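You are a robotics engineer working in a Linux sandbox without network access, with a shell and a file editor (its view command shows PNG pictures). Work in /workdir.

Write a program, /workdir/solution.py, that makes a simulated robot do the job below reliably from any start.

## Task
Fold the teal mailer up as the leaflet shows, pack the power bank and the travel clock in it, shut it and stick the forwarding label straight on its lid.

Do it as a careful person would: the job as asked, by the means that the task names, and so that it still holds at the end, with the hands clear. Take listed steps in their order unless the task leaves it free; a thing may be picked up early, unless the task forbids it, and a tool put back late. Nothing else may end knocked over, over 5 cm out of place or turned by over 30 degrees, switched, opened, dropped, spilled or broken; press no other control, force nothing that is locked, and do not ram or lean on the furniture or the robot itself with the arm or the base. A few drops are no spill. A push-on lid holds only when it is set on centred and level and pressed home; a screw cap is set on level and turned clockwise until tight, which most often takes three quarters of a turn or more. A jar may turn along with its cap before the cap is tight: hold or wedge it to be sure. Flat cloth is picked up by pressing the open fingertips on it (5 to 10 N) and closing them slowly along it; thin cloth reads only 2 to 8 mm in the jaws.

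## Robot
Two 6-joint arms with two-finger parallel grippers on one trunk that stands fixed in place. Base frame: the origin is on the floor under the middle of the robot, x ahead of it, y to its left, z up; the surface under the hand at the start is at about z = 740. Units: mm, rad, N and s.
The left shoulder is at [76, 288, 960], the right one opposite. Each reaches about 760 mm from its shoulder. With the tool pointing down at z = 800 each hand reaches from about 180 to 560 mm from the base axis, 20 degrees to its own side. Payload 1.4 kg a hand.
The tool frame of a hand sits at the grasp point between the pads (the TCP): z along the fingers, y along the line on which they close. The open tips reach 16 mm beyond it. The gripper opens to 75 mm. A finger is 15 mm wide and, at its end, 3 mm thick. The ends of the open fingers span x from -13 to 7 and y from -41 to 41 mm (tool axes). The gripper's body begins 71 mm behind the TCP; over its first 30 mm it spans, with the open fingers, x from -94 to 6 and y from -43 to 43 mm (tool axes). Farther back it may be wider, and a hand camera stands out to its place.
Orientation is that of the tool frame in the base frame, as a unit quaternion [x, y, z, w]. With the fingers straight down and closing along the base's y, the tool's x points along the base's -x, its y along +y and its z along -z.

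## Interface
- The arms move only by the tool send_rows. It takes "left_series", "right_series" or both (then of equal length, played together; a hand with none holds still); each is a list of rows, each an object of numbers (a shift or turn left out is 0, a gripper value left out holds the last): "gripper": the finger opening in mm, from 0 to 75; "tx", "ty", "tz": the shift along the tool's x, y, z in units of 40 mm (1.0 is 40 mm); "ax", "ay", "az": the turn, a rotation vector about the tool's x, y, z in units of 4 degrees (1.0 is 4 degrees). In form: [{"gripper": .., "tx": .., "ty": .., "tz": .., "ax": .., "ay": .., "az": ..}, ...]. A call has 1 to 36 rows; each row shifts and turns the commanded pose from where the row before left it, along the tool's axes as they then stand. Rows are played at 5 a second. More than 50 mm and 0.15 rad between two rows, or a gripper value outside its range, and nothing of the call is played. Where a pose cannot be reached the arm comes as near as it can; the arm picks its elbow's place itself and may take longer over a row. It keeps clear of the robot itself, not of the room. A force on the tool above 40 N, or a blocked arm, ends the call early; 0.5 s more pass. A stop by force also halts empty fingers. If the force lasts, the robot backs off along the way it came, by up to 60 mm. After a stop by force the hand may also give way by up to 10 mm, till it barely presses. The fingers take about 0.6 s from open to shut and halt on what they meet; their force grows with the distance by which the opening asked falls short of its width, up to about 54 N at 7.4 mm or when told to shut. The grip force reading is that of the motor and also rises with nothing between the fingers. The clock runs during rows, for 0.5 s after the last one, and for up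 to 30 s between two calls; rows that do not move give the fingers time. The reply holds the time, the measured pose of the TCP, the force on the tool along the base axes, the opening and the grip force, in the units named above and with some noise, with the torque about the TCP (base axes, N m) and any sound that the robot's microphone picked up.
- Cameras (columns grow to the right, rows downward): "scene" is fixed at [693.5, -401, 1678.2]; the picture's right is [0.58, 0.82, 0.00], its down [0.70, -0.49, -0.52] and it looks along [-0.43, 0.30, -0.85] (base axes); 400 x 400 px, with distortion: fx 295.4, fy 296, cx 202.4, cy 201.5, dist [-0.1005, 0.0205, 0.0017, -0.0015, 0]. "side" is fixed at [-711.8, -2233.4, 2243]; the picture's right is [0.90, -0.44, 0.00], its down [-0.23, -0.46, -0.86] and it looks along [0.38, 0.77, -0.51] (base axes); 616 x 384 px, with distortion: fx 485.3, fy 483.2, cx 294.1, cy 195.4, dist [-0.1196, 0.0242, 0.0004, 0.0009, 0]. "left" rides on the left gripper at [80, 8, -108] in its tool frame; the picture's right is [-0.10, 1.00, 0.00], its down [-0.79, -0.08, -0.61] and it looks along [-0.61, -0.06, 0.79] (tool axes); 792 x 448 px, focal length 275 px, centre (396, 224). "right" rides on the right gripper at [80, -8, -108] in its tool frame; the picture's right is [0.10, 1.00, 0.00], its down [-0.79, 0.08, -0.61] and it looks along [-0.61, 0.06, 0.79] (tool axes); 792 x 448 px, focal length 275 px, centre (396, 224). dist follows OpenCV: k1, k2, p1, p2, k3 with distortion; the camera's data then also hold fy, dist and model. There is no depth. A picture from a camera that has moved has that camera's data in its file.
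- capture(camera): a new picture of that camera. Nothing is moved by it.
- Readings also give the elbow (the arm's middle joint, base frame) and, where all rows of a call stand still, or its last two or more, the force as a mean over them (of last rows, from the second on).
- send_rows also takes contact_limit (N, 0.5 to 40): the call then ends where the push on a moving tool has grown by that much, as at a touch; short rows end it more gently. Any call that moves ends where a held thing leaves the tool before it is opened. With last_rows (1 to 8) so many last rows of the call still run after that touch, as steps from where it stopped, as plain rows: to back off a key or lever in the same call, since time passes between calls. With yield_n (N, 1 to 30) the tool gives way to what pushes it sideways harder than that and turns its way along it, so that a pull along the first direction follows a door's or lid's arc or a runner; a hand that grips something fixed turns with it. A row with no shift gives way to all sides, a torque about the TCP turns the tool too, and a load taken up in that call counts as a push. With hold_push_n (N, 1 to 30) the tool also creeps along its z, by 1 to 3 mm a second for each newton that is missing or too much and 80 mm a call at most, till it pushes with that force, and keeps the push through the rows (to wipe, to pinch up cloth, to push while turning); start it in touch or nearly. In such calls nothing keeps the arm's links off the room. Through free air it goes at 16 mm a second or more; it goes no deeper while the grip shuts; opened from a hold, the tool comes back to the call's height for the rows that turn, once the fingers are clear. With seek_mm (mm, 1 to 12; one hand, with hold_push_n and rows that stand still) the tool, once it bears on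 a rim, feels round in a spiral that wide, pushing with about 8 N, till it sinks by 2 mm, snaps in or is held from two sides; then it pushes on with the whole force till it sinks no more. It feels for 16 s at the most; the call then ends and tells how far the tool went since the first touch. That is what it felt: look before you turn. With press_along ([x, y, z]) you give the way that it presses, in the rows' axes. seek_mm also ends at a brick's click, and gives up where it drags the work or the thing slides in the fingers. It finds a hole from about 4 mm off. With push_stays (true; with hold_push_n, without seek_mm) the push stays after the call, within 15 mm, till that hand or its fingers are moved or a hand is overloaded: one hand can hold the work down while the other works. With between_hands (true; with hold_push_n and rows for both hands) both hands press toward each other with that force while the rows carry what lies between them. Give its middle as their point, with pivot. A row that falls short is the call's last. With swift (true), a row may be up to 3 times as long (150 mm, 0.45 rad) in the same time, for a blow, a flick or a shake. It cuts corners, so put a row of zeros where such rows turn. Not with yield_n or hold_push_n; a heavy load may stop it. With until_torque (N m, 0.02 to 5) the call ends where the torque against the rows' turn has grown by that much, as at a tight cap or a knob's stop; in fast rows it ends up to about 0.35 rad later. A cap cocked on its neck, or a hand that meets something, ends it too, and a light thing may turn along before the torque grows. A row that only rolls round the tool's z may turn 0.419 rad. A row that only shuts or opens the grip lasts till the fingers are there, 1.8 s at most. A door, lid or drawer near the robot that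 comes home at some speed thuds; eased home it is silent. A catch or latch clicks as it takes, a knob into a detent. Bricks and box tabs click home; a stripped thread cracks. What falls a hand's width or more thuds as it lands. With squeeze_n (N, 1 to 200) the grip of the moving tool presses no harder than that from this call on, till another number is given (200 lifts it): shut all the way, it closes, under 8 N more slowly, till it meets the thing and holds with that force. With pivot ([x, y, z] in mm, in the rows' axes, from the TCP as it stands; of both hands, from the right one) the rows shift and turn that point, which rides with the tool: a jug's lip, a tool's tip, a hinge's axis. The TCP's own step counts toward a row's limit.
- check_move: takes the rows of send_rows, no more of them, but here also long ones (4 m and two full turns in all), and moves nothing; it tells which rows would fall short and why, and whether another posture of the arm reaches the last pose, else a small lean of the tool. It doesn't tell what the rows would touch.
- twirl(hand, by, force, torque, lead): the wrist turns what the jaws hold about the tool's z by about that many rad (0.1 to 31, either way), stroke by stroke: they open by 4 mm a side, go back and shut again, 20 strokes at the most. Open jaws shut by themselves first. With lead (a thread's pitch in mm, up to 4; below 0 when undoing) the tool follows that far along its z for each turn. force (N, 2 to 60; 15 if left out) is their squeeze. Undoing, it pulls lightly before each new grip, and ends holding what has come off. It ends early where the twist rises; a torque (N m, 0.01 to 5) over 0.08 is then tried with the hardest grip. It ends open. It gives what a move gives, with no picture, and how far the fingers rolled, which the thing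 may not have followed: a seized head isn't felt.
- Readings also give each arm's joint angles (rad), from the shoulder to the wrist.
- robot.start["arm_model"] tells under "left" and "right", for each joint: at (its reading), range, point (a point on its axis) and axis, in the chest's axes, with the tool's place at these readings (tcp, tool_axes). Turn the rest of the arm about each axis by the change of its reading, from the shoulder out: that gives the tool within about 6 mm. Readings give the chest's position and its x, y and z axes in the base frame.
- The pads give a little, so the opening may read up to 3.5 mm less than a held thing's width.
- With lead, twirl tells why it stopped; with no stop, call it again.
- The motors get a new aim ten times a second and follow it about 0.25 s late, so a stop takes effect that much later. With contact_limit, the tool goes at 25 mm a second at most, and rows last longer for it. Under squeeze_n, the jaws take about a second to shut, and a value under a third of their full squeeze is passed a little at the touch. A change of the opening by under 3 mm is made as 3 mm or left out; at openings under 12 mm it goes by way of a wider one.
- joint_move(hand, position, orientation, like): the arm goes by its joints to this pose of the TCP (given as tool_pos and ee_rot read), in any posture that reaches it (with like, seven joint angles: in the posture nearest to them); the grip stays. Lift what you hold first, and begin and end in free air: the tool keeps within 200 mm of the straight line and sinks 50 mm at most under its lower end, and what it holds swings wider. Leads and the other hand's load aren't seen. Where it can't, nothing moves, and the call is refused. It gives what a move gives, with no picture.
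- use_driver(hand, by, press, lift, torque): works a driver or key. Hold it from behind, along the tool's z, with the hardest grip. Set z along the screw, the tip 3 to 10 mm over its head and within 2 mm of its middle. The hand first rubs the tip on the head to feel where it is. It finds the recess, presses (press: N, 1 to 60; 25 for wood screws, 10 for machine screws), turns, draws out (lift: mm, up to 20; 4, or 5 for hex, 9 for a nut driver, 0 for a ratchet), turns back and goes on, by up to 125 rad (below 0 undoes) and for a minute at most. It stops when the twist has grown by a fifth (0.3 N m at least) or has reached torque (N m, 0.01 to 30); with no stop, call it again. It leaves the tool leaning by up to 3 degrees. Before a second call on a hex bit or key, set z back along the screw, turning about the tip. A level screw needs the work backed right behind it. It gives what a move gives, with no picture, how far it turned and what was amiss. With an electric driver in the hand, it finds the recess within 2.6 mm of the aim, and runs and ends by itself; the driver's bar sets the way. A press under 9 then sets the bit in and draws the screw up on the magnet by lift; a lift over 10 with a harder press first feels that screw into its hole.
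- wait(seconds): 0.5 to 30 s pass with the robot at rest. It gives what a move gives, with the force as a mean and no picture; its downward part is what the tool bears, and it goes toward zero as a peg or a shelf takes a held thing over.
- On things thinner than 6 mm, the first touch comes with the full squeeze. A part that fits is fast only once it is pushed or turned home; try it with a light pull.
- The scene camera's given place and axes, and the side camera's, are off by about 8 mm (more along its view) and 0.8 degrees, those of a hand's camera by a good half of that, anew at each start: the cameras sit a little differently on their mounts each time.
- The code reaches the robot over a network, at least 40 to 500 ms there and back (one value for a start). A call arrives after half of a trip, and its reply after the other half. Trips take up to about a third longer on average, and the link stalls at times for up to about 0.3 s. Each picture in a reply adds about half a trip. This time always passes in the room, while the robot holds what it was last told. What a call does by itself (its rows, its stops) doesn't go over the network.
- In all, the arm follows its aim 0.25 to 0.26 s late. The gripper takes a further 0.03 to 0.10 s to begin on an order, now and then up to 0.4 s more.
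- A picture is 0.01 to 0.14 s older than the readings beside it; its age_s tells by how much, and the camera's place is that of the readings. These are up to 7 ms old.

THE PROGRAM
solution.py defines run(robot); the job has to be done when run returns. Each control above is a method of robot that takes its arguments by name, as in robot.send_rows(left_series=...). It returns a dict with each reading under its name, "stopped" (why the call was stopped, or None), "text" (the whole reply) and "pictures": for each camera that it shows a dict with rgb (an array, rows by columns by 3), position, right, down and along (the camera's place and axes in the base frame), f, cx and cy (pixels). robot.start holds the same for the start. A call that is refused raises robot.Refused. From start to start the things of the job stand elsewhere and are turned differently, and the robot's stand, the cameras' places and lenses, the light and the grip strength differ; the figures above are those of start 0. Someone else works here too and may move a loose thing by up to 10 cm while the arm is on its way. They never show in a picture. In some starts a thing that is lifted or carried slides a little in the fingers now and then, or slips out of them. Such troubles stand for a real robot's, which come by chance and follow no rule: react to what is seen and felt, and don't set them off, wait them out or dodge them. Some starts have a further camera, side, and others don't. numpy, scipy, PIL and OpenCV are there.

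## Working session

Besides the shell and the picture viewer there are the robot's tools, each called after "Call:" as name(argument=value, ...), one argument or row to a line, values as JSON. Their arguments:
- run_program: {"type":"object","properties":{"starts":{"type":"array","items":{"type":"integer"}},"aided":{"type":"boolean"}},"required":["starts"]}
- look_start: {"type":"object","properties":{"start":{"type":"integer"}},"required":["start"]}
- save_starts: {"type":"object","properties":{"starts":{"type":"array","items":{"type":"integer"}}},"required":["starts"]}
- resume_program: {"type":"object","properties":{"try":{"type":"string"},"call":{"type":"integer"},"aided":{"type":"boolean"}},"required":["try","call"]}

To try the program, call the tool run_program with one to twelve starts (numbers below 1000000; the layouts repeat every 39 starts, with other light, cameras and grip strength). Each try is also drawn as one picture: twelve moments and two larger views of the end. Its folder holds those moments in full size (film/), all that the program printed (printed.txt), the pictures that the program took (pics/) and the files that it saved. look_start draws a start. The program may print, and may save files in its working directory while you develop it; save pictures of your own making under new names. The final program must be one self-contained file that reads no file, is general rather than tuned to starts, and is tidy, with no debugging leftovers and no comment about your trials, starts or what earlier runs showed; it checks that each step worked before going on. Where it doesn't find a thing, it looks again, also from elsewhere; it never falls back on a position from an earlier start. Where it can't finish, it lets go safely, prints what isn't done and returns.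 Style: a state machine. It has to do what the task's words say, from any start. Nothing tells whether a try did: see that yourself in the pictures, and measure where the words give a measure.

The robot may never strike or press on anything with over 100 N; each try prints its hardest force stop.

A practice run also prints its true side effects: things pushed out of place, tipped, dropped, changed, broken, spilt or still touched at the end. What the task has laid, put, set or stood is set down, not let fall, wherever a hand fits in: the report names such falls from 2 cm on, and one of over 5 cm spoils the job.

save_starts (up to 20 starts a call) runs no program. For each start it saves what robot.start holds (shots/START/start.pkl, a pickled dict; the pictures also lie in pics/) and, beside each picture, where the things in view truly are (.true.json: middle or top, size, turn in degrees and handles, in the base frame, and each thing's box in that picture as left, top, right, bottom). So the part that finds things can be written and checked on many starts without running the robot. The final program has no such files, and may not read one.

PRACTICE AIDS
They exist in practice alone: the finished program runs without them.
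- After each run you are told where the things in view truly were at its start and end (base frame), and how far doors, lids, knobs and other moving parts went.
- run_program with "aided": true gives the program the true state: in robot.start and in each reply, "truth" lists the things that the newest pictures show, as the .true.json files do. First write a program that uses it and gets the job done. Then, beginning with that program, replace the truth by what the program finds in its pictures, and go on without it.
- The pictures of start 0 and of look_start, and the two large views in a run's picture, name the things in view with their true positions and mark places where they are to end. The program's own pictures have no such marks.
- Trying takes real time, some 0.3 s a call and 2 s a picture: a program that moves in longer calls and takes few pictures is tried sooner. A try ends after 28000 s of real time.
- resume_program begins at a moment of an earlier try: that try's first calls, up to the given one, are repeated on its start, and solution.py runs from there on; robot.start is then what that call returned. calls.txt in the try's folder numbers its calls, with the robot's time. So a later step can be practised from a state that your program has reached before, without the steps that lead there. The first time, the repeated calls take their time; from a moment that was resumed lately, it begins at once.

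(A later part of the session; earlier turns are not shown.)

```bash
cd /workdir; cat src/body.py src/motion.py src/plan.py
```

```text
# ---------------------------------------------------------------- the arms' bulk, as balls

class Bulk:
    """Balls that cover an arm: the two fingers, the hand with its camera, the wrist, forearm and upper arm."""
    FINGER = np.array([(-2, 1.5, 13, 3), (3, 1.5, 13, 3), (-8, 3, 4, 4.5), (2, 3, 4, 4.5), (-17, 4, -7, 6), (-7, 4, -7, 6),
                       (3, 4, -7, 6), (-28, 6, -21, 8), (-13, 6, -21, 8), (3, 6, -21, 8), (-42, 8, -37, 10),
                       (-20, 8, -37, 10), (3, 9, -37, 11), (-80, 10, -55, 12), (-58, 10, -52, 13), (-36, 10, -54, 13),
                       (-15, 10, -54, 13), (4, 10, -54, 13)])
    PALM = np.array([(x, y, -77, 17) for x in (-82, -55, -30, -6) for y in (-30, 0, 30)]
                    + [(-44, 0, z, 31) for z in (-105, -130, -155, -180)] + [(-83, 0, -98, 16)]
                    + [(x, 0, -123, 6) for x in (-5, 8, 21, 34, 47, 60)] + [(83, 0, -120, 21)])
    HAND = np.r_[FINGER, FINGER * (1, -1, 1, 1), PALM]
    FINGERS = 2 * len(FINGER)
    SPREAD = np.r_[np.repeat([0.5, -0.5], len(FINGER)), np.zeros(len(PALM))][:, None] * Y
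    RADII = np.r_[HAND[:, 3], 36, 38, 32, 38, 38, np.full(7, 36), np.full(5, 48)]
    LOWER = len(RADII) - 12
    AT_WORK = np.r_[np.maximum(0, 16 + 0.17 * (HAND[:, 2] - 16)), np.zeros(len(RADII) - len(HAND))]
    LARGE = np.flatnonzero(RADII >= 6)

    @classmethod
    def centres(cls, links, opening):
        T, points, axes = links
        local = cls.HAND[:, :3] + np.asarray(opening, float)[..., None, None] * cls.SPREAD
        shoulder, elbow, knuckle, motor = (points[..., [i], :] for i in (1, 2, 3, 4))
        wrist, hinge = apply(T, WRIST)[..., None, :], axes[..., [3], :]
        crook = elbow + 60 * unit(cross(hinge, elbow - knuckle) + 0.245 * (knuckle - elbow))
        return np.concatenate([
            local @ np.swapaxes(T[..., :3, :3], -1, -2) + T[..., None, :3, 3],
            wrist + np.c_[[45, 72]] * unit(motor - wrist), (knuckle + motor) / 2, knuckle + np.c_[[15, -15]] * hinge,
            crook + np.c_[np.linspace(0, 0.86, 7)] * (knuckle - crook),
            shoulder + np.c_[np.linspace(0.2, 1, 5)] * (elbow - shoulder)], -2)

    @classmethod
    def between(cls, a, b):
        """The gap from each ball of an arm (.., ball, 3) to another arm in any of its poses."""
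        b = b[..., cls.LARGE, :].reshape(-1, 3)
        squared = (a ** 2).sum(-1)[..., None] + (b ** 2).sum(-1) - 2 * a @ b.T
        radii = np.resize(cls.RADII[cls.LARGE], len(b))
        return (np.sqrt(np.maximum(squared, 0)) - radii).min(-1) - cls.RADII


class Block:
    """A thing in the way, as a box with a frame and half sizes."""

    def __init__(self, pose, half):
        self.pose, self.half = pose, np.array(half, float)

    def gaps(self, points):
        return np.linalg.norm(np.maximum(np.abs(apply(inverse(self.pose), points)) - self.half, 0), axis=-1)


STAND = Block(frame(None, (0, 0, 805)), (156, 417, 45))


# ---------------------------------------------------------------- moving the arms

TIP_END = np.array([0.0, 0.0, 16.0])
WIDE = 75.0


class Arm:
    """One arm: its readings, the pose last commanded, and commands that make up for the joints' friction."""
    FRICTION = np.radians([0.33, 1.1, 0.65, 0.45, 0.62, 0.45])

    def __init__(self, hand, start):
        self.hand = hand
        chest = frame(orthonormal(np.array(start['chest axes']).T), start['chest position'])
        self.chain = Chain(start['arm_model'][hand], chest, SIDE[hand])
        self.model = ArmModel(self.chain)
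        self.read(start)
        self.resync()
        self.opening = min(self.width, WIDE)

    def read(self, reply):
        self.stated = frame(Rotation.from_quat(reply[self.hand + '_ee_rot']).as_matrix(), reply[self.hand + '_tool_pos'])
        self.q = self.chain.refine(self.stated, np.array(reply[self.hand + '_joint angles'])[JOINTS])
        self.width = reply[self.hand + '_grip_width']
        self.force = np.array(reply[self.hand + '_contact_force'])

    def resync(self):
        self.command, self.q_command = self.stated.copy(), self.q.copy()

    @property
    def lean(self):
        """Which way each joint is being urged, from -1 to 1."""
        return np.clip((self.q_command - self.q) / self.FRICTION, -1, 1)

    @property
    def tool(self):
        return self.model.links(self.q, self.lean)[0]

    @property
    def balls(self):
        """The arm where it is, and where the robot takes its command to put it."""
        return np.array([Bulk.centres(links, self.width)
                         for links in (self.model.links(self.q), self.chain.forward(self.q_command))])

    def joint_path(self, frames):
        path, margin = self.model.solve(frames)
        if margin.min() < -4:
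            raise Setback(f'the {self.hand} arm cannot reach that far')
        return path

    def commands(self, path, forces=None, point=TIP_END):
        """Commands that lead each joint by its friction along a path, and bear with forces at a tool point."""
        lead, last, out = self.lean * self.FRICTION, self.q, []
        for q in path:
            lead = np.clip(lead + 12 * (q - last), -self.FRICTION, self.FRICTION)
            out.append(q + lead)
            last = q
        return np.array(out) + (0 if forces is None else self.model.strain(path, forces, point))

    def even(self, commands, openings):
        """Commands with their openings, and steps put in wherever one would be too long for a row."""
        commands = np.clip(commands, *(self.chain.limits + (0.004, -0.004)).T)
        openings = np.broadcast_to(self.opening if openings is None else openings, len(commands))
        joints = np.r_[[self.q_command], commands]
        frames, out = self.chain.forward(joints)[0], []
        for i, opening in enumerate(openings):
            distance, angle = apart(frames[i], frames[i + 1])
            count = int(np.ceil(max(distance / 44, angle / 7.6, 1e-6)))
            out += [(q, opening) for q in np.linspace(joints[i], joints[i + 1], count + 1)[1:]]
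        return out

    def rows(self, steps):
        rows = []
        for q, opening in steps:
            T = self.chain.forward(q)[0]
            step = inverse(self.command) @ T
            values = np.r_[step[:3, 3] / 40, np.degrees(rot_log(step[:3, :3])) / 4]
            rows.append(dict(zip(('tx', 'ty', 'tz', 'ax', 'ay', 'az'), map(float, values))))
            if opening != self.opening:
                rows[-1]['gripper'] = self.opening = float(np.clip(opening, 0, WIDE))
            self.command, self.q_command = T, q
        return rows


class Rig:
    """Both arms and the robot that plays their rows."""

    def __init__(self, robot):
        self.robot, self.heard, self.slips = robot, '', 0
        self.arms = {hand: Arm(hand, robot.start) for hand in HANDS}

    def play(self, moves, rest=0, **options):
        """Play commands and openings, given per hand. A stop is a setback unless a contact limit asks for one."""
        steps = {hand: self.arms[hand].even(*move) for hand, move in moves.items()}
        length = max(map(len, steps.values())) + rest
        steps = {hand: some + [some[-1]] * (length - len(some)) for hand, some in steps.items()}
        for first in range(0, length, 36):
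            series = {hand + '_series': self.arms[hand].rows(some[first:first + 36]) for hand, some in steps.items()}
            reply = self.robot.send_rows(**series, **options)
            self.heard += ''.join(line for line in reply['text'].splitlines() if 'heard' in line)
            for arm in self.arms.values():
                arm.read(reply)
            if not reply['stopped'] and 'short by' not in reply['text']:
                continue
            left = {hand: ([arm.q_command], None) for hand, arm in self.arms.items()}
            for arm in self.arms.values():
                arm.resync()
            slip = re.search(r'row (\d+).*left the tool', reply['text'])
            if slip:
                self.slips += 1
                first = min(first + int(slip[1]), length - 1)
                left.update({hand: tuple(zip(*some[first:])) for hand, some in steps.items()})
                return self.play(left, **options)
            if 'contact_limit' in options:
                return False
            raise Setback(f"a move ended early: {reply['stopped'] or 'it fell short'}")
        return True

    def along(self, hand, goals, openings=None, forces=None, point=TIP_END, step=15.0, angle=5.0):
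        """Commands and openings for a path through goals; openings and forces are given at the goals."""
        arm = self.arms[hand]
        goals = np.reshape(goals, (-1, 4, 4))
        pieces = [densify(a, [b], step, angle, point) for a, b in zip([arm.tool, *goals], goals)]
        ends = np.cumsum([len(piece) for piece in pieces]) - 1
        rows = np.arange(ends[-1] + 1)
        if openings is not None:
            openings = np.interp(rows, ends, np.broadcast_to(openings, len(goals)))
        if forces is not None:
            forces = np.array([np.interp(rows, ends, part) for part in np.broadcast_to(forces, (len(goals), 3)).T]).T
        return arm.commands(arm.joint_path(np.concatenate(pieces)), forces, point), openings

    def move(self, hand, goals, openings=None, forces=None, point=TIP_END, step=15.0, angle=5.0, **options):
        return self.play({hand: self.along(hand, goals, openings, forces, point, step, angle)}, **options)

    def grip(self, hand, opening, rest=2, **options):
        """Work the fingers alone. Gives the width that they come to."""
        arm = self.arms[hand]
        self.play({hand: ([arm.q_command], opening)}, rest, **options)
        return arm.width

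    def settle(self, hand, goal, point=TIP_END, tolerance=1.2):
        """Work off what the soft joints leave between the tool and its goal."""
        arm = self.arms[hand]
        for _ in range(3):
            if apart(arm.tool, goal, point)[0] < tolerance:
                break
            error = arm.joint_path(goal) - arm.q
            urge, need = arm.q_command - arm.q, np.sign(error) * arm.FRICTION
            slipping = np.sign(error) * (urge - need) > -0.3 * arm.FRICTION
            urge = np.where(np.abs(error) > np.radians(0.08), np.where(slipping, urge, need) + error, urge)
            self.play({hand: ([arm.q + urge], None)}, rest=2)

    def shot(self, hand, slack=1.0):
        arm = self.arms[hand]
        view = View(self.robot.capture(camera=hand)['pictures'][hand])
        q = arm.chain.refine(view.stated @ inverse(arm.model.mount), arm.q)
        return Shot(hand, view, q, arm.model.load(q), arm.lean, slack)


# ---------------------------------------------------------------- choosing strokes and routes

class Leg:
    """Part of a stroke: tool poses in the box frame, with the opening, push and mailer's shape at each."""

    def __init__(self, poses, opening, shape, point=TIP_END, touches=(), press=0.0, way=-UP):
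        self.poses, self.point = poses, np.reshape(point, (-1, 3))[0]
        count = poses.shape[:-2]
        self.openings, self.shape = np.broadcast_to(opening, count), shape
        self.touches = np.isin(BLANK.names, touches)
        self.forces = np.broadcast_to(press, count)[..., None] * way


class Family:
    """A kind of stroke: a function that gives its cost and named legs, and the values to try for its arguments."""

    def __init__(self, build, **values):
        self.build, self.names = build, list(values)
        self.rows = np.array(list(itertools.product(*values.values())), float)

    def poses(self, shape):
        cost, legs = self.build(shape, **{name: self.rows[:, [i]] for i, name in enumerate(self.names)})
        poses = [np.broadcast_to(leg.poses, (len(self.rows),) + leg.poses.shape[-3:]) for leg in legs.values()]
        return np.broadcast_to(cost, (len(self.rows), 1))[:, 0], np.concatenate(poses, 1)


class Stroke:
    """One member of a family, for one hand."""

    def __init__(self, family, row, hand, shape):
        self.family, self.hand = family, hand
        self.values = dict(zip(family.names, family.rows[row, :, None]))
        self.margin, self.balls = 0.0, None
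        self.reshape(shape)

    def reshape(self, shape):
        cost, self.legs = self.family.build(shape, **self.values)
        self.cost = float(np.sum(cost))

    @property
    def score(self):
        return min(self.margin, Planner.AMPLE) - self.cost


class Planner:
    """Knows what is in the way, and finds strokes and routes that keep clear of it."""
    AMPLE, BERTH, APART = 14.0, 28.0, 14.0

    def __init__(self, arms, belief):
        self.arms, self.belief = arms, belief
        self.blocks = {'stand': STAND}
        self.random = np.random.default_rng(0)

    def room_gaps(self, balls, ignore=()):
        gaps = balls[..., 2] - TABLE_Z
        for name, block in self.blocks.items():
            if name not in ignore:
                gaps = np.minimum(gaps, np.where(np.arange(len(Bulk.RADII)) < Bulk.LOWER, block.gaps(balls), np.inf))
        return gaps - Bulk.RADII

    def rate(self, stroke, box, ignore=()):
        """The least room that a stroke has, to things (mm) or to the joints' limits (degrees)."""
        arm, margins, swept = self.arms[stroke.hand], [], []
        for leg in stroke.legs.values():
            q, spare = arm.model.solve(box @ leg.poses, exact=False)
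            urged = q + arm.model.strain(q, rotate(box[:3, :3], leg.forces), leg.point)
            balls, commanded = (Bulk.centres(links, leg.openings) for links in (arm.model.links(q), arm.chain.forward(urged)))
            card = BLANK.gaps(box @ BLANK.frames(leg.shape), balls) - Bulk.RADII
            card[:, leg.touches, :Bulk.FINGERS] = np.inf
            gaps = np.minimum(card.min(1), self.room_gaps(balls, ignore)) + Bulk.AT_WORK
            margins += [spare.min(), arm.model.spare(urged).min() + 4, gaps.min(), self.body_gap(commanded).min(),
                        50 - np.degrees(np.abs(np.diff(q, axis=0)).max(initial=0))]
            swept.append([balls, commanded])
        stroke.margin, stroke.balls = min(margins), np.concatenate(swept, 1)

    @staticmethod
    def body_gap(commanded):
        """The room left before the robot would refuse a command as too near its own stand."""
        return (STAND.gaps(commanded) - Bulk.RADII)[..., :Bulk.LOWER].min(-1) - 12

    def strokes(self, families, box, shape, hands=HANDS, count=1, limit=150, ignore=(), least=0):
        """The best strokes of some families, the best first."""
        promising = []
        for family in families:
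            cost, poses = family.poses(shape)
            for hand in hands:
                spare = self.arms[hand].model.solve(box @ poses, exact=False)[1].min(1)
                bound = np.minimum(spare, self.AMPLE) - cost
                promising += [(bound[row], family, row, hand) for row in np.flatnonzero(spare > 0)]
        promising.sort(key=lambda entry: -entry[0])
        found = []
        for bound, family, row, hand in promising[:limit]:
            if len(found) >= count and found[count - 1].score >= bound:
                break
            stroke = Stroke(family, row, hand, shape)
            self.rate(stroke, box, ignore)
            if stroke.margin > least:
                found = sorted(found + [stroke], key=lambda s: -s.score)
        return found[:count]

    def pair(self, works, holds, box, shape):
        """The best stroke for one hand together with a hold for the other, and their score."""
        best = None, None, -np.inf
        for hand in HANDS:
            workers = self.strokes(works, box, shape, [hand], count=10)
            if not workers:
                continue
            shapes = np.concatenate([np.reshape(leg.shape, (-1, BLANK.count)) for leg in workers[0].legs.values()])
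            panels = box @ BLANK.frames(shapes)
            for hold in self.strokes(holds, box, shape, [OTHER[hand]], count=60):
                pressed = hold.balls[:, -1]
                card = BLANK.gaps(panels, pressed[0]) - Bulk.RADII + Bulk.AT_WORK
                card[:, hold.legs['press'].touches, :Bulk.FINGERS] = np.inf
                for work in workers:
                    margin, cost = min(work.margin, hold.margin, card.min(), self.AMPLE), work.cost + hold.cost
                    if margin > 0 and margin - cost > best[2]:
                        margin = min(margin, min(map(np.min, map(Bulk.between, pressed, work.balls))) - self.APART)
                        if margin > 0 and margin - cost > best[2]:
                            best = work, hold, margin - cost
        return best

    def twins(self, families, box, shape):
        """The best strokes that two hands can make at once, one of each family, and their score."""
        best = None, None, -np.inf
        for hand in HANDS:
            firsts = self.strokes(families[:1], box, shape, [hand], count=4)
            for second in self.strokes(families[1:], box, shape, [OTHER[hand]], count=4) if firsts else ():
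                for first in firsts:
                    gap = min(map(np.min, map(Bulk.between, first.balls, second.balls))) - self.APART
                    margin = min(first.margin, second.margin, gap, self.AMPLE)
                    if margin > 0 and margin - first.cost - second.cost > best[2]:
                        best = first, second, margin - first.cost - second.cost
        return best

    def route(self, hand, goal, opening):
        """Joint angles by way of which the hand gets to a frame, clear of everything."""
        arm, others = self.arms[hand], self.arms[OTHER[hand]].balls
        panels = self.belief.box() @ BLANK.frames(self.belief.shape)

        def gaps(q):
            balls, commanded = (Bulk.centres(links, opening) for links in (arm.model.links(q), arm.chain.forward(q)))
            card = BLANK.gaps(panels, balls).min(-2) - Bulk.RADII
            arms = np.minimum(Bulk.between(balls, others[0]), Bulk.between(commanded, others[1]))
            return np.minimum(np.min([card, self.room_gaps(balls), arms], (0, -1)), self.body_gap(commanded) + 12)

        def length(a, b):
            return np.linalg.norm((a - b) * (400, 400, 330, 230, 180, 110), axis=-1)
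        ends = np.array([arm.q, arm.joint_path(goal)])
        end_gaps = gaps(ends)

        def clear(q):
            allowed = np.min([gap + 0.2 * length(q, end) for gap, end in zip(end_gaps, ends)], 0)
            return gaps(q) > np.minimum(self.BERTH, allowed) - 3
        backed = [frame(None, up * UP) @ T @ frame(None, -back * UP) for T in (arm.tool, goal)
                  for back, up in ((40, 0), (90, 0), (0, 40), (0, 90), (60, 60), (30, 150))]
        backed, spare = arm.model.solve(np.array(backed), exact=False)
        about = ends[0] + self.random.uniform(-0.2, 1.2, (90, 1)) * (ends[1] - ends[0])
        about += self.random.normal((0, -0.25, 0, -0.1, 0, 0), (0.3, 0.3, 0.25, 0.4, 0.3, 0.4), (90, 6))
        nodes = np.r_[backed[spare > 0], np.clip(about, *(arm.chain.limits + (0.15, -0.15)).T)]
        nodes = np.r_[ends, nodes[clear(nodes)]]
        costs, checked = length(nodes[:, None], nodes) + 40, set()
        for _ in range(400):
            before = csgraph.dijkstra(csr_matrix(costs), indices=1, return_predecessors=True)[1]
            if before[0] < 0:
                break
            way = [0]
            while way[-1] != 1:
                way.append(before[way[-1]])
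            for a, b in zip(way, way[1:]):
                if (a, b) not in checked and not clear(np.linspace(nodes[a], nodes[b], int(costs[a, b] / 14))).all():
                    costs[a, b] = costs[b, a] = 0
                    break
                checked.add((a, b))
            else:
                return self.paced(nodes[way], length)
        raise Setback(f'the {hand} hand has no free way')

    @staticmethod
    def paced(corners, length):
        """Rows along straight lines of joint angles, slow at the corners."""
        rows = []
        for a, b in zip(corners, corners[1:]):
            t = np.linspace(0, 1, int(length(a, b) / 32) + 3)[1:, None]
            rows.append(a + (b - a) * (t - 0.7 * np.sin(2 * np.pi * t) / (2 * np.pi)))
        return np.concatenate(rows)
```

```bash
cd /workdir; cat src/strokes.py
```

```text
# ---------------------------------------------------------------- strokes
#
# Most strokes are laid out in a crease's frame: x out along the unfolded panel, y along the crease, z the way
# it folds. The fingers close across the crease. 'side' is the end of the crease that the camera faces, 'lean'
# tilts the hand toward its camera, 'roll' tilts it the way the panel folds.

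LENGTH = {'outer': WALL, 'front': FRONT_END - FLOOR_Y, 'front_ear': 50.6, 'back_ear': 50.6, 'wing': 53.0, 'inner': INNER_END - INNER_X, 'tuck': TUCK_END - TUCK_Y}


def side_panels(end):
    return [name + end for name in ('outer', 'top', 'inner', 'front_ear', 'back_ear')]


def across(side, lean, roll):
    return rot_y(-roll) @ pointing(-UP, vectors(0, side, 0)) @ rot_y(-lean)


def fingertip(lean, offset=0.0):
    """The tool point that touches first when the hand leans; offset picks a finger."""
    return vectors(np.clip(0.4 * lean, -4, 4), offset, 16)


def pinch_stroke(name, push=14, length=None, gap=6, inward=0.2):
    """One fingertip pins the card behind a crease, the other catches the flap's edge, and the hand rolls it up."""
    length = length or LENGTH[name.rstrip('RL')]
    inside = WIDE - length - gap

    def build(shape, side, lean, roll, along):
        crease, start = BLANK.crease(name, shape), shape[BLANK.index[name]]
        touches = (name, BLANK.names[BLANK.parent[BLANK.index[name]]])

        def leg(rolls, heights, opening, angles, press=0.0, inward=0.0):
            point = fingertip(lean, -side * opening / 2)
            poses = crease @ placed(across(side, lean, rolls), vectors(-inside, along, heights), point)
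            return Leg(poses, opening, BLANK.changed(shape, **{name: angles}), fingertip(lean, -side * 28), touches,
                       push * press, -UP - inward * crease[:3, 0])
        steps = np.array([0.5, 1, 1, 0.7, 0.4])
        return 0.05 * np.abs(lean - 10) + 0.25 * (55 - roll), {
            'near': leg(-2.4, np.array([55, 9]), WIDE, start),
            'press': leg(-2.4, np.array([5, 1, -2, -2, 0, 0, 0]), WIDE, start, np.array([0, 0, 0, 0, 0.3, 0.65, 1])),
            'shut': leg(-2.4, np.array([0]), length + inside, start, 1, inward),
            'roll': leg(roll * steps, 0, length + inside - 2, 45 * steps, 1, inward),
            'open': leg(0.4 * roll, np.array([0]), WIDE, 20, 0.7),
            'leave': leg(roll * np.array([0.4, 0.2]), np.array([25, 60]), WIDE, 20)}
    return build


def hold_stroke(panels, at):
    """Both open fingertips press flat panels to the table."""
    def build(shape, x, y, facing, lean, opening=50.0):
        R = rot_z(facing) @ across(1, lean, 0)
        shape = BLANK.changed(shape, **dict.fromkeys(panels, 0.0))

        def leg(heights, press):
            poses = placed(R, vectors(at[0] + x, at[1] + y, heights), fingertip(lean))
            return Leg(poses, opening, shape, fingertip(lean), panels, press)
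        return 0.04 * np.abs(lean - 10), {
            'near': leg(np.array([50, 12]), 0), 'press': leg(np.array([4, 0, 0, 0]), np.array([0, 4, 8, 10]))}
    return build


def held(name, lean, side, along, depth, angles):
    """The tool's frame, in a crease's frame, with a flap between its fingers."""
    reach = LENGTH[name.rstrip('RL')] - depth
    return placed(across(side, lean, angles - 90), vectors(reach * cos(angles), along, reach * sin(angles)), fingertip(lean))


def bite_legs(name, shape, side, lean, along, slope, aloft=False):
    """The fingers come down a slope, one under a raised flap and one over it, and shut. Also gives their depth."""
    length, crease, start = LENGTH[name.rstrip('RL')], BLANK.crease(name, shape), shape[BLANK.index[name]]
    R, point = across(side, lean, slope - 90), fingertip(lean)
    depth = 22.0 if aloft else np.minimum(24, (length * sin(start) - 4.0) / sin(slope))
    opening = 54.0 if aloft else 36.0
    aside = opening / 2 - (6 if aloft else np.clip((start - 10) / 4, 2, 16))
    u = length * cos(start) - depth * cos(slope) - aside * sin(slope)
    z = length * sin(start) - depth * sin(slope) + aside * cos(slope)
    way = np.array([60, 34])
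    outside = (u + way * cos(slope), z + way * sin(slope)) if start > 30 or aloft else (u + 26, z + np.array([40, 0]))
    return depth, {
        'near': Leg(crease @ placed(R, vectors(outside[0], along, outside[1]), point), opening, shape),
        'in': Leg(crease @ placed(R, vectors(u, along, z), point), opening, shape, touches=(name,)),
        'shut': Leg(crease @ held(name, lean, side, along, depth, slope), 0.0, shape, touches=(name,))}


def wall_stroke(ear, end=156, rest=92, aloft=False, push=16):
    """A hand takes an ear by its faces, and by it folds the ear's wall right over and back upright."""
    wall = ear.split('_')[0]

    def build(shape, side, lean, along, slope, middle, last):
        depth, legs = bite_legs(ear, shape, side, lean, along, slope, aloft)

        def leg(angles, opening=0.0, back=0.0, press=0.0):
            bends = middle + np.where(angles < 90, slope - middle, 1.1 * (middle - last)) * cos(angles)
            poses = BLANK.crease(ear, BLANK.changed(shape, **{wall: angles})) @ held(ear, lean, side, along, depth, bends)
            return Leg(poses @ frame(None, -np.reshape(back, (-1, 1)) * UP), opening,
                       BLANK.changed(shape, **{wall: angles, ear: bends}), touches=(ear,), press=press)
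        legs.update(over=leg(np.linspace(14, end, 10), press=np.linspace(1, 4, 10)),
                    iron=leg(np.full(3, end), press=push * np.array([0.5, 0.8, 1])),
                    back=leg(np.linspace(end - 16, rest, 4), press=np.linspace(5, 1, 4)),
                    leave=leg(np.array([rest, rest]), 36.0, [15, 50]))
        return 0.08 * np.abs(slope - 35) + 0.05 * np.abs(last), legs
    return build


def flap_stroke(name, end=154, push=16):
    """A hand takes a raised flap by its faces, folds it right over and brings it back upright."""
    def build(shape, side, lean, along, slope):
        depth, legs = bite_legs(name, shape, side, lean, along, slope)

        def leg(angles, opening=0.0, back=0.0, press=0.0):
            poses = BLANK.crease(name, shape) @ held(name, lean, side, along, depth, angles)
            return Leg(poses @ frame(None, -np.reshape(back, (-1, 1)) * UP), opening,
                       BLANK.changed(shape, **{name: angles}), touches=(name,), press=press)
        legs.update(over=leg(np.linspace(70, end, 6), press=np.linspace(1, 4, 6)),
                    iron=leg(np.full(3, end), press=push * np.array([0.5, 0.8, 1])),
                    back=leg(np.linspace(end - 16, 92, 4), press=np.linspace(5, 1, 4)),
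                    leave=leg(np.array([90, 90]), 36.0, [15, 50]))
        return 0.08 * np.abs(slope - 35) + 0.05 * np.abs(lean), legs
    return build


def clamp_stroke(name, push=7.0):
    """A hand takes a standing panel, or a rolled side, by its faces."""
    rolled = name.startswith('outer')
    layers, touches = (3.4, side_panels(name[-1])) if rolled else (0.0, (name,))

    def build(shape, side, lean, along):
        grip = BLANK.crease(name, shape) @ frame(None, (-layers, 0, 0)) @ held(name, lean, side, along, 24, shape[BLANK.index[name]])

        def leg(back, opening, press=0.0):
            return Leg(grip @ frame(None, -np.reshape(back, (-1, 1)) * UP), opening, shape, touches=touches, press=press)
        return 0.05 * np.abs(lean - 10), {
            'near': leg([70, 42], 30.0), 'in': leg([0], 30.0), 'press': leg([0], 0.0, push)}
    return build


def poke_stroke(name, radius, push, end=158, sink=0.0, rest=78):
    """The shut fingertips push a flap right over, and let it come back."""
    point = np.array([0, 0, 12.0])

    def build(shape, up, along, lean, twist, first, last):
        crease, start = BLANK.crease(name, shape), shape[BLANK.index[name]]

        def leg(angles, gap, press=0.0, back=0.0):
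            slopes = first + (last - first) * np.clip(angles / 130, 0, 1)
            R = across(up, lean, slopes - 90) @ rot_z(twist)
            place = vectors(radius * cos(angles) + gap * sin(angles), along, radius * sin(angles) - gap * cos(angles))
            way = rotate(crease[:3, :3], vectors(-sin(angles), 0, cos(angles))) - sink * np.clip(angles / 45 - 1.5, 0, 1)[:, None] * UP
            poses = crease @ placed(R, place, point) @ frame(None, -np.reshape(back, (-1, 1)) * UP)
            return Leg(poses, 0.0, BLANK.changed(shape, **{name: angles}), point, (name,), press, way)
        over, back = np.linspace(start, end, 9), np.linspace(end - 18, rest, 4)
        return 0.05 * np.abs(first + 35) + 0.04 * np.abs(last - 45) + 0.06 * np.abs(lean - 35), {
            'near': leg(np.array([start, start]), np.array([20, 14]), back=[45, 0]),
            'over': leg(over, 6, push * np.clip((over - start) / 25, 0, 1)),
            'back': leg(back, 6, push * (back - rest) / 70),
            'leave': leg(np.array([rest, rest]), 14, back=[5, 55])}
    return build


def roll_stroke(end, moment=160.0):
    """One fingertip rolls a side up and over; the other finger backs the outer wall, and the two shut on it."""
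    panels = [name + end for name in ('outer', 'top', 'inner')]

    def build(shape, side, lean, along, first):
        crease = BLANK.crease(panels[0], shape)

        def leg(outer, top, inner, radius, slopes, load=0.0, drag=0.0, back=0.0, opening=None):
            outer, top, inner, radius, slopes = (np.asarray(v, float) for v in (outer, top, inner, radius, slopes))
            shapes, flap = BLANK.changed(shape, **dict(zip(panels, (outer, top, inner)))), outer + top + inner
            u = WALL * cos(outer) + 7 * cos(outer + top) + radius * cos(flap) + 3 * sin(flap)
            z = WALL * sin(outer) + 7 * sin(outer + top) + radius * sin(flap) - 3 * cos(flap)
            if opening is None:
                opening = np.where(flap > 140, (6 - u) / sin(slopes), np.clip(z - 25, 4, 50))
            point = fingertip(lean, -side * opening / 2)
            poses = crease @ placed(across(side, lean, slopes - 90), vectors(u, along, z), point)
            lever = np.where(top > 25, radius + 7 * (inner < 20), np.hypot(u, z))
            way = vectors(-sin(flap) * (flap < 180), 0, cos(flap)) + drag * vectors(cos(flap), 0, sin(flap))
            return Leg(poses @ frame(None, -np.reshape(back, (-1, 1)) * UP), opening, shapes, fingertip(lean), panels,
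                       load * moment / lever, rotate(crease[:3, :3], way))
        rise = np.array([12, 24, 38, 52, 66, 80, 90, 90])
        return 0.06 * np.abs(lean - 20) + 0.2 * np.abs(first - 35), {
            'near': leg([5, 5], 0, 0, 44, first, back=[70, 30]),
            'up': leg(rise, [0, 0, 2, 4, 6, 7, 8, 30], [0, 0, 2, 4, 6, 6, 6, 8], [44, 44, 44, 42, 40, 38, 36, 34],
                      first + (58 - first) * np.clip(rise / 45 - 1, 0, 1), load=1),
            'over': leg(90, [50, 70, 88, 90], [10, 12, 16, 32], 33, [58, 62, 68, 74], load=1),
            'down': leg(90, 90, [48, 62, 74], [36, 40, 44], [82, 90, 90], load=1, drag=1),
            'shut': leg(90, 90, [88], 48, 90),
            'leave': leg([90, 90], 90, 88, 48, 90, back=[0, 75], opening=30.0)}
    return build


def ear_clamp(ear, push=7.0, upright=88.0):
    """A hand takes a folded ear from above, and by it holds the ear's wall upright."""
    wall = ear.split('_')[0]
    up = 1 if ear in ('back_earR', 'front_earL') else -1

    def build(shape, lean, depth):
        def leg(shape, back, opening, press=0.0):
            grip = held(ear, lean - 90, -up, up * (FLOOR_Y + 27), depth, shape[BLANK.index[ear]])
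            poses = BLANK.crease(ear, shape) @ grip @ frame(None, -np.reshape(back, (-1, 1)) * UP)
            return Leg(poses, opening, shape, touches=('front_ear' + ear[-1], 'back_ear' + ear[-1]), press=press)
        return 0.05 * np.abs(lean - 25), {
            'near': leg(shape, [85, 50], 36.0), 'in': leg(shape, [0], 36.0),
            'press': leg(BLANK.changed(shape, **{wall: upright, ear: 90.0}), [0], 0.0, push)}
    return build


def nudge_stroke(end, radius=125.0, upright=95.0):
    """The shut fingertips push the back wall upright, from behind a wing."""
    point, s = np.array([0, 0, 12.0]), 1 if end == 'R' else -1

    def build(shape, lean, slope, twist):
        crease, start = BLANK.crease('back', shape), shape[BLANK.index['back']]

        def leg(angles, gap, back=0.0):
            angles = np.asarray(angles, float)
            place = vectors(radius * cos(angles) + gap * sin(angles), -s * 108, radius * sin(angles) - gap * cos(angles))
            poses = crease @ placed(across(-s, lean, slope - 90) @ rot_z(twist), place, point)
            return Leg(poses @ frame(None, -np.reshape(back, (-1, 1)) * UP), 0.0, BLANK.changed(shape, back=angles),
                       point, ('wing' + end,))
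        return 0.05 * np.abs(slope - 50), {
            'near': leg([start, start], 20, [50, 0]), 'push': leg(np.linspace(start, upright, 4), 6),
            'leave': leg([84, 84], 20, [0, 50])}
    return build


def seat_stroke(end, push=20.0):
    """The fingertips press across a rolled side's ridge, so that its tabs go home."""
    def build(shape, facing, tilt, along):
        R = rot_x(tilt) @ rot_z(facing) @ across(1, 0, 0)

        def leg(heights, press=0.0):
            poses = placed(R, vectors(SIGN[end] * (FLOOR_X - 5), along, heights), TIP_END)
            return Leg(poses, 0.0, shape, TIP_END, side_panels(end), press)
        return 0.05 * np.abs(tilt) + 0.05 * np.abs(along), {
            'near': leg(np.array([115, 74])), 'press': leg(np.array([63, 63, 63, 63]), push * np.array([0, 0.3, 0.7, 1]))}
    return build


def thing_stroke(pose, half, slack=20.0):
    """A hand takes a flat thing across its width, or sets it down; the pose is that of its underside."""
    def build(shape, facing, lean, tilt, skew, along):
        R = rot_z(skew) @ rot_y(tilt) @ across(facing, lean, 0)
        opening = np.minimum(2 * half[0] + slack + 0.8 * np.abs(skew), WIDE)
        grip = pose @ placed(R, vectors(0, along - 4 * facing * sin(lean), 3 + (half[0] + 6) * np.abs(sin(tilt))), fingertip(lean))

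        def leg(heights, opening):
            return Leg(frame(None, np.reshape(heights, (-1, 1)) * UP) @ grip, opening, shape, fingertip(lean))
        return 0.05 * np.abs(lean - 25) + 0.6 * np.abs(tilt) + 0.3 * np.abs(skew) + 0.1 * np.abs(along), {
            'near': leg([85, 30], opening), 'in': leg([0], opening)}
    return build


def tuck_stroke(end=105.0):
    """A hand takes the tuck flap by its faces and folds it forward while the lid leans back."""
    def build(shape, side, lean, along, slope, back):
        depth, legs = bite_legs('tuck', shape, side, lean, along, slope, aloft=True)

        def leg(lids, tucks, opening=0.0, away=0.0):
            both = BLANK.changed(shape, lid=lids, tuck=tucks)
            poses = BLANK.crease('tuck', both) @ held('tuck', lean, side, along, depth, tucks)
            return Leg(poses @ frame(None, -np.reshape(away, (-1, 1)) * UP), opening, both, touches=('tuck',))
        t = np.linspace(0.25, 1, 4)
        legs.update(over=leg(-back * t, slope + (end - slope) * t), back=leg(-back * (1 - 0.7 * t), end * (1 - 0.4 * t)),
                    leave=leg(-0.3 * back, np.full(2, 0.6 * end), 36.0, [15, 50]))
        return 0.08 * np.abs(slope - 25) + 0.05 * np.abs(lean) + 0.1 * back, legs
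    return build


def cap_stroke(reach=27.0, bend=116.0, lowered=71.0):
    """Two fingertips straddle the tuck's crease, bend the tuck in and lower it behind the front wall."""
    def build(shape, side, lean, along):
        def leg(lids, tucks, press=0.0, back=0.0, spread=0.0):
            lids, tucks = np.broadcast_arrays(np.asarray(lids, float), np.asarray(tucks, float))
            both = BLANK.changed(shape, lid=lids, tuck=tucks)
            on_lid, on_tuck = vectors(-reach, 0, -2.0), vectors(reach * cos(tucks) + 2 * sin(tucks), 0, reach * sin(tucks) - 2 * cos(tucks))
            R = across(side, lean, tucks / 2 - 180)
            crease = BLANK.crease('tuck', both)
            poses = crease @ placed(R, (on_lid + on_tuck) / 2 + vectors(0, along, 0), fingertip(lean))
            return Leg(poses @ frame(None, -np.reshape(back, (-1, 1)) * UP), np.linalg.norm(on_tuck - on_lid, axis=-1) + spread,
                       both, fingertip(lean), ('lid', 'tuck'), press, crease[..., :3, 2])
        lid, tuck = shape[BLANK.index['lid']], shape[BLANK.index['tuck']]
        return 0.05 * np.abs(lean) + 0.05 * np.abs(along), {
            'near': leg([lid, lid], tuck, back=[70, 22]),
            'bend': leg(np.linspace(lid, 50, 4), np.linspace(tuck, bend, 4), np.linspace(0, 3, 4)),
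            'lower': leg(np.linspace(55, lowered, 4), bend, 4),
            'leave': leg([lowered, lowered], bend, back=[3, 60], spread=14)}
    return build
```

```bash
cd /workdir; cat src/dev.py
```

```text
import pickle, time, sys, os, warnings
warnings.filterwarnings('ignore', category=RuntimeWarning)
np.set_printoptions(precision=1, suppress=True, linewidth=200)
DEV = open('dev.txt', 'w')

class Log:
    def __init__(s, robot):
        s.robot = robot; s.start = robot.start; s.Refused = robot.Refused; s.n = 0; s.truth = {}
        s.f = open('log.pkl', 'wb'); s.dump('start', {}, robot.start)
    def dump(s, name, kw, r):
        r = dict(r); r['pictures'] = {c: {k: v for k, v in p.items() if k != 'rgb'} for c, p in r.get('pictures', {}).items()}
        s.now = {t['name']: t for t in r.get('truth', [])}; s.truth.update(s.now)
        pickle.dump((s.n, name, kw, r, time.time()), s.f); s.f.flush()
        for l in r.get('text', '').split('\n'):
            if 'short' in l or 'stopped' in l or 'sound' in l or 'hear' in l or 'click' in l: print('   !!', s.n, l, file=DEV, flush=True)
    def __getattr__(s, name):
        def call(**kw):
            s.n += 1
            r = getattr(s.robot, name)(**kw); s.dump(name, kw, r); return r
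        return call

SHORT = {'teal mailer ' + k: v for k, v in {'front wall': 'front', 'back wall': 'back', 'lid': 'lid', 'tuck flap': 'tuck', **{f'{a} {b}': c + d for a, d in (('left', 'L'), ('right', 'R')) for b, c in (('front ear', 'front_ear'), ('back ear', 'back_ear'), ('lid wing', 'wing'), ('outer wall', 'outer'), ('wall top', 'top'), ('inner wall', 'inner'))}}.items()}
def true_angles(log): return {SHORT[n]: t['now'] for n, t in log.now.items() if n in SHORT}
HOME = {'left': [230, 330, 960], 'right': [230, -330, 960]}


class Lab:
    def __init__(s, robot, resume=None):
        s.robot = Log(robot)
        st = pickle.load(open(resume, 'rb')) if resume else None
        if st: s.robot.start = st['start']; s.robot.n = st['n']
        s.first = {k: v for k, v in s.robot.start.items() if k != 'pictures'}
        s.rig = Rig(s.robot); s.arms = s.rig.arms
        s.belief = Belief({h: s.arms[h].model for h in HANDS}); s.planner = Planner(s.arms, s.belief); s.extra = {}
        if st:
            s.belief.adopt(st['mean'], st['cov']); s.robot.truth.update(st['truth']); s.extra = st.get('extra', {})
            for h in HANDS: s.arms[h].__dict__.update(st['arms'][h])
        s.place_things()

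    def place_things(s):
        for n in ('power bank', 'travel clock', 'forwarding label'):
            t = s.robot.truth.get(n)
            if t and n == 'forwarding label': s.planner.blocks['feeder'] = Block(frame(rot_z(t['yaw'] + 90), t['centre']) @ frame(None, (36, 0, -37)), (72, 61, 39))
            elif t and np.hypot(*(np.array(t['centre'])[:2] - s.robot.truth['teal mailer']['centre'][:2])) > 80: s.planner.blocks[n] = Block(frame(rot_z(t['yaw']), t['centre']), np.array(t['size']) / 2)

    def say(s, *a):
        print(s.robot.n, *a, file=DEV, flush=True)

    def save(s, name):
        arms = {h: {k: v for k, v in a.__dict__.items() if k not in ('chain', 'model')} for h, a in s.arms.items()}
        pickle.dump(dict(start=s.first, n=s.robot.n, mean=s.belief.mean, cov=s.belief.cov, arms=arms, truth=s.robot.truth, extra=s.extra), open(f'ck_{name}.pkl', 'wb'))
        s.say('checkpoint', name)

    def tip(s, hand, point=TIP_END):
        return apply(inverse(s.belief.box()) @ s.arms[hand].tool, point)

    def state(s, tag='', hand=None, cams=()):
        for c in cams: s.robot.capture(camera=c)
        m = s.robot.now.get('teal mailer', {})
        s.say(tag, *([f'tip {s.tip(hand)} w {s.arms[hand].width} F {s.arms[hand].force}'] if hand else []), '|', m.get('centre'), m.get('yaw'), m.get('tilt'),
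              ' '.join(f'{k}={v:.0f}' for k, v in sorted(true_angles(s.robot).items()) if abs(v) > 5.5).replace('ront', '').replace('ack', '').replace('_ear', 'e').replace('uter', '').replace('nner', '').replace('top', 't'))

    def travel(s, hand, goal, opening=None):
        arm = s.arms[hand]
        path = s.planner.route(hand, goal, max(arm.width, opening or 0))
        s.rig.play({hand: (arm.commands(path), opening)}, rest=2)

    def home(s, *hands):
        for h in hands or HANDS: s.travel(h, frame(DOWN, HOME[h]), WIDE)

    def leg(s, stroke, name, part=slice(None), openings=None, **kw):
        leg, box = stroke.legs[name], s.belief.box()
        return s.rig.move(stroke.hand, box @ leg.poses[part], leg.openings[part] if openings is None else openings, rotate(box[:3, :3], leg.forces[part]), leg.point, **kw)

    def look(s, hand, shift=0, twist=0, true_shape=True, reaches=(20, 14, 9, 6, 4, 3)):
        shot = s.rig.shot(hand)
        if true_shape:
            for k, v in true_angles(s.robot).items(): s.belief.expect(k, v, 1.0)
        s.belief.loosen(shift, twist)
        mean, cov, ed = s.belief.fit([shot], reaches); s.belief.adopt(mean, cov)
        s.say('look', hand, *([len(ed[0].miss), ed[0].sought, np.median(abs(ed[0].miss)).round(2)] if ed else []), s.belief.mean[s.belief.PLACE], 'true', s.robot.truth['teal mailer']['centre'], s.robot.truth['teal mailer']['yaw'])

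    def true_shape(s, cam='scene'):
        s.robot.capture(camera=cam)
        for k, v in true_angles(s.robot).items(): s.belief.expect(k, v, 1.0)

    def calibrate(s, count=6):
        m = s.robot.truth['teal mailer']; c = np.array(m['centre']); rng = np.random.default_rng(2)
        s.belief.put(c[0], c[1], m['yaw'], 15, 3)
        s.home()
        shots = {h: [] for h in HANDS}
        for h in HANDS:
            arm, sg = s.arms[h], SIDE[h]
            while len(shots[h]) < count:
                p = c + [rng.uniform(-130, 100), sg*rng.uniform(-40, 200), 0]; p[2] = rng.uniform(800, 900)
                R = rot_z(-sg*rng.uniform(-40, 110)) @ rot_y(rng.uniform(-30, 25)) @ rot_x(rng.uniform(-35, 35)) @ DOWN
                cam = p + R @ [80, 0, -108]; v = R @ unit([-.45, 0, .89])
                hit = cam + v*(740-cam[2])/v[2]
                if v[2] > -0.4 or np.linalg.norm(hit-c) > 130 or p[0] < 280 or (p[2] < 860 and p[1] > 170): continue
                if arm.model.solve(frame(R, p))[1] < 8: continue
                s.travel(h, frame(R, p), WIDE); s.rig.grip(h, WIDE); shots[h].append(s.rig.shot(h))
            s.home(h)
            s.say(h, 'tips', s.belief.see_fingertips(h, shots[h][0].view, fingertip_pixels([x.view for x in shots[h]])))
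        for i in range(count):
            for h in HANDS:
                mean, cov, ed = s.belief.fit([shots[h][i]], (30, 20, 14, 9, 6, 4, 3) if i < 3 else (9, 6, 4, 3)); s.belief.adopt(mean, cov)
        s.say('calibrated', s.belief.mean[s.belief.PLACE])

    def choose(s, *families, **kw):
        t = time.time(); found = s.planner.strokes(families, s.belief.box(), s.belief.shape, **kw)
        if not found: raise Setback('no stroke')
        s.say('chose', found[0].hand, {k: round(float(v[0])) for k, v in found[0].values.items()}, 'margin', round(found[0].margin), f'{time.time() - t:.1f}s')
        return found[0]

    def pair(s, works, holds):
        t = time.time(); w, h, score = s.planner.pair(works, holds, s.belief.box(), s.belief.shape)
        if w is None: raise Setback('no pair')
        s.say('pair', w.hand, {k: round(float(v[0])) for k, v in w.values.items()}, round(w.margin), 'hold', {k: round(float(v[0])) for k, v in h.values.items()}, round(h.margin), 'score', round(score), f'{time.time() - t:.1f}s')
        return w, h

    def hold(s, st):
        near = st.legs['near']; s.travel(st.hand, s.belief.box() @ near.poses[0], near.openings[0])
        s.leg(st, 'near', part=slice(1, 2), rest=1); s.leg(st, 'press', rest=1)

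    def unhold(s, st):
        leg, box = st.legs['press'], s.belief.box()
        s.rig.move(st.hand, box @ np.r_[leg.poses[::-1], st.legs['near'].poses[::-1]], None, np.r_[leg.forces[::-1], np.zeros((2, 3))], leg.point)

    def probe(s, tag, st, name):
        leg = next(iter(st.legs.values())); arm = s.arms[st.hand]; s.robot.capture(camera=s.extra.get('cam', st.hand))
        K = s.belief.box() @ BLANK.crease(name, s.belief.shape); p = apply(inverse(K) @ arm.tool, leg.point)
        s.state(f'{tag} tip {p} r {np.hypot(p[0], p[2]):.0f} a {np.degrees(np.arctan2(p[2], p[0])):.0f} w {arm.width} F {K[:3, :3].T @ arm.force}')

    def pinch(L, name, roll, leans, alongs, push=14, squeeze=8, gap=5, hands=HANDS):
        st = L.choose(Family(pinch_stroke(name, push, None, gap, 0.15), side=(1, -1), lean=leans, roll=[roll], along=alongs), hands=hands); h = st.hand; arm = L.arms[h]
        side = st.values['side'][0]; lean = st.values['lean'][0]; K = BLANK.crease(name, L.belief.shape)
        def tips(): return ' '.join(str(apply(inverse(L.belief.box() @ K) @ arm.tool, fingertip(lean, s * side * arm.width / 2))) for s in (-1, 1))
        def state(tag, cams=()): L.state(f'{tag} {tips()} w {arm.width} F {(L.belief.box() @ K)[:3, :3].T @ arm.force}', cams=cams)
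        near = st.legs['near']; L.travel(h, L.belief.box() @ near.poses[0], WIDE); L.look(h, 1, .3)
        L.leg(st, 'near', part=slice(1, 2), rest=2); L.rig.settle(h, L.belief.box() @ near.poses[1], near.point)
        L.leg(st, 'press', rest=2)
        L.leg(st, 'shut', openings=54, squeeze_n=squeeze, rest=3); state('shut')
        try:
            L.leg(st, 'roll', part=slice(0, 3), openings=54, angle=7); state('top', [h])
            L.leg(st, 'roll', part=slice(3, 5), openings=54, angle=7); state('back', [h])
            L.leg(st, 'open', rest=2)
        except Setback as e: L.say(e); L.rig.grip(h, WIDE)
        L.leg(st, 'leave', squeeze_n=200); L.look(h, 2, .5); state('done')
        return h

    def bite(L, w, name):
        near = w.legs['near']; L.travel(w.hand, L.belief.box() @ near.poses[0], near.openings[0]); L.look(w.hand, 2, .5); w.reshape(L.belief.shape); near = w.legs['near']
        L.leg(w, 'near', part=slice(1, 2), rest=2); L.rig.settle(w.hand, L.belief.box() @ near.poses[1], near.point)
        L.leg(w, 'in', step=6, rest=1); L.probe('in', w, name)
        L.leg(w, 'shut', rest=3); L.probe('shut', w, name)

    def sync(L, hand):
        """place from truth, refined by a look"""
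        L.true_shape(); m = L.robot.truth['teal mailer']; off = L.extra.setdefault('off', np.zeros(3))
        if L.robot.now: L.belief.put(m['centre'][0] + off[0], m['centre'][1] + off[1], m['yaw'] + off[2], 4, 1.5)
        L.look(hand)

    def fold(L, w, name, iron=True):
        L.leg(w, 'over', step=10); L.probe('over', w, name)
        if iron:
            L.leg(w, 'iron', rest=3); L.probe('iron', w, name)
            for _ in range(3): L.robot.wait(seconds=5); L.probe('dwell', w, name)
        L.leg(w, 'back', step=8, rest=2); L.probe('back', w, name)
        L.rig.grip(w.hand, 36); L.leg(w, 'leave'); L.belief.expect(name, 88, 3); L.sync(w.hand); L.state('folded')

    def poke(L, w, name):
        near = w.legs['near']; L.travel(w.hand, L.belief.box() @ near.poses[0], 0); L.look(w.hand, 2, .5); w.reshape(L.belief.shape); near = w.legs['near']
        L.leg(w, 'near', part=slice(1, 2), rest=2); L.rig.settle(w.hand, L.belief.box() @ near.poses[1], near.point)
        L.leg(w, 'over', part=slice(0, 7), step=8); L.follow(w, 'over', name, part=slice(7, 9))
        L.leg(w, 'back', step=8)
        L.leg(w, 'leave'); L.belief.expect(name, 84, 3); L.look(w.hand, 2, .5); L.state('poked')

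    def follow(L, w, name, tag, offset=None, tolerance=4, most=22, part=slice(None)):
        leg, box, arm = w.legs[name], L.belief.box(), L.arms[w.hand]; offset = np.zeros(3) if offset is None else offset
        for pose, opening, force in list(zip(box @ leg.poses, leg.openings, rotate(box[:3, :3], leg.forces)))[part]:
            for _ in range(3):
                L.rig.move(w.hand, frame(None, offset) @ pose, opening, force, leg.point, step=8)
                error = apply(pose, leg.point) - apply(arm.tool, leg.point)
                offset = offset + 0.8 * error; offset *= min(1, most / np.linalg.norm(offset))
                if np.linalg.norm(error) < tolerance: break
            L.probe(f'{name} e {box[:3, :3].T @ error} o {box[:3, :3].T @ offset}', w, tag)
        return offset

    def nudge(L, w):
        near = w.legs['near']; L.travel(w.hand, L.belief.box() @ near.poses[0], 0); L.leg(w, 'near', part=slice(1, 2)); L.leg(w, 'push', step=8, rest=2); L.state('pushed', cams=['scene'])
        L.leg(w, 'leave', step=6); L.belief.expect('back', 87, 2); L.true_shape(); L.state('nudged')

    def tilt(L, s, deg):
        p = np.array([-s * FLOOR_X, 0, 0]); h = L.extra['holder']
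        goal = L.belief.box() @ placed(rot_y(-s * deg), p, p) @ L.extra['grip']
        L.rig.move(h, goal, step=6, angle=3, rest=2); L.rig.settle(h, goal); L.state('tilted', h, ['scene'])

    def drag(L, w, x, y, yaw):
        """carry the box by the flap just bitten"""
        p = L.belief.mean[L.belief.PLACE]; a = p[[0, 1, 5]].copy(); b = np.array([x, y, a[2] + wrap(yaw - a[2])]); grip = w.legs['shut'].poses[-1]; goals = []
        for t in np.linspace(0, 1, 7)[1:]:
            p[[0, 1, 5]] = a + t * (b - a); goals.append(L.belief.box() @ grip)
        L.rig.move(w.hand, goals, step=12, angle=4, rest=2); L.rig.settle(w.hand, goals[-1]); L.state('dragged', w.hand, ['scene'])

    def clamp(L, st):
        near = st.legs['near']; h = st.hand; L.travel(h, L.belief.box() @ near.poses[0], near.openings[0]); L.look(h, 2, .5); st.reshape(L.belief.shape); near = st.legs['near']
        L.leg(st, 'near', part=slice(1, 2), rest=1); L.leg(st, 'in', rest=2); L.rig.settle(h, L.belief.box() @ st.legs['in'].poses[-1])
        L.rig.grip(h, 0, rest=3); L.extra['grip'] = inverse(L.belief.box()) @ L.arms[h].tool; L.extra['holder'] = h; L.state('clamped', h, [h])

    def shift(L, x=None, y=None, yaw=None, lift=0, press=0):
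        h = L.extra['holder']; p = L.belief.mean[L.belief.PLACE]
        if x is not None: p[0], p[1], p[5] = x, y, yaw
        i = L.belief.PLACE.start
        for k, v, sp in ((2, 741.4 + lift, 4 if lift else .05), (3, 0, 3 if lift else .02), (4, 0, 3 if lift else .02)): L.belief.reset(i + k, v, sp)
        goal = L.belief.box() @ L.extra['grip']
        L.rig.move(h, goal, step=12, angle=4, rest=2)
        if press: L.rig.move(h, [goal] * 3, forces=np.array([.4, .8, 1])[:, None] * press * -UP, rest=2)
        else: L.rig.settle(h, goal)
        L.state('shifted', h, ['scene'])

    def upright(L, deg, press=7):
        K = BLANK.crease('front', L.belief.shape); d = deg - L.belief.angle('front')
        L.extra['grip'] = K @ frame(rot_y(-d)) @ inverse(K) @ L.extra['grip']; L.belief.expect('front', deg, 1)
        L.rig.move(L.extra['holder'], L.belief.box() @ L.extra['grip'], forces=-press * UP, angle=3, rest=2); L.state('upright', L.extra['holder'], ['scene'])

    def unclamp(L):
        h = L.extra['holder']; L.rig.move(h, L.belief.box() @ L.extra['grip'], rest=1); L.rig.grip(h, 30); L.rig.move(h, L.arms[h].tool @ frame(None, (0, 0, -65))); L.sync(h)

    def carry(L, x, y, yaw, hands=HANDS, keep=False, sides=(1, -1), alongs=(-40, 0, 40), leans=(-15, 0, 15, 30)):
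        fam = Family(clamp_stroke('front'), side=sides, lean=leans, along=alongs); target = frame(rot_z(yaw), (x, y, 741.4)); best = None
        for st in L.planner.strokes([fam], L.belief.box(), L.belief.shape, hands, count=20):
            a = st.score; L.planner.rate(st, target)
            if best is None or min(a, st.score) > best[0]: best = min(a, st.score), st
        L.say('carry', best[1].hand, best[1].values, best[0]); L.clamp(best[1]); L.shift(x, y, yaw)
        if not keep: L.unclamp()
        return best[1].hand


def run(robot):
    import traceback
    try: trial(robot)
    except Exception: print(''.join(l for l in traceback.format_exc().splitlines(True) if not l.strip().startswith(('~', '^')))[-900:], file=DEV, flush=True)
```

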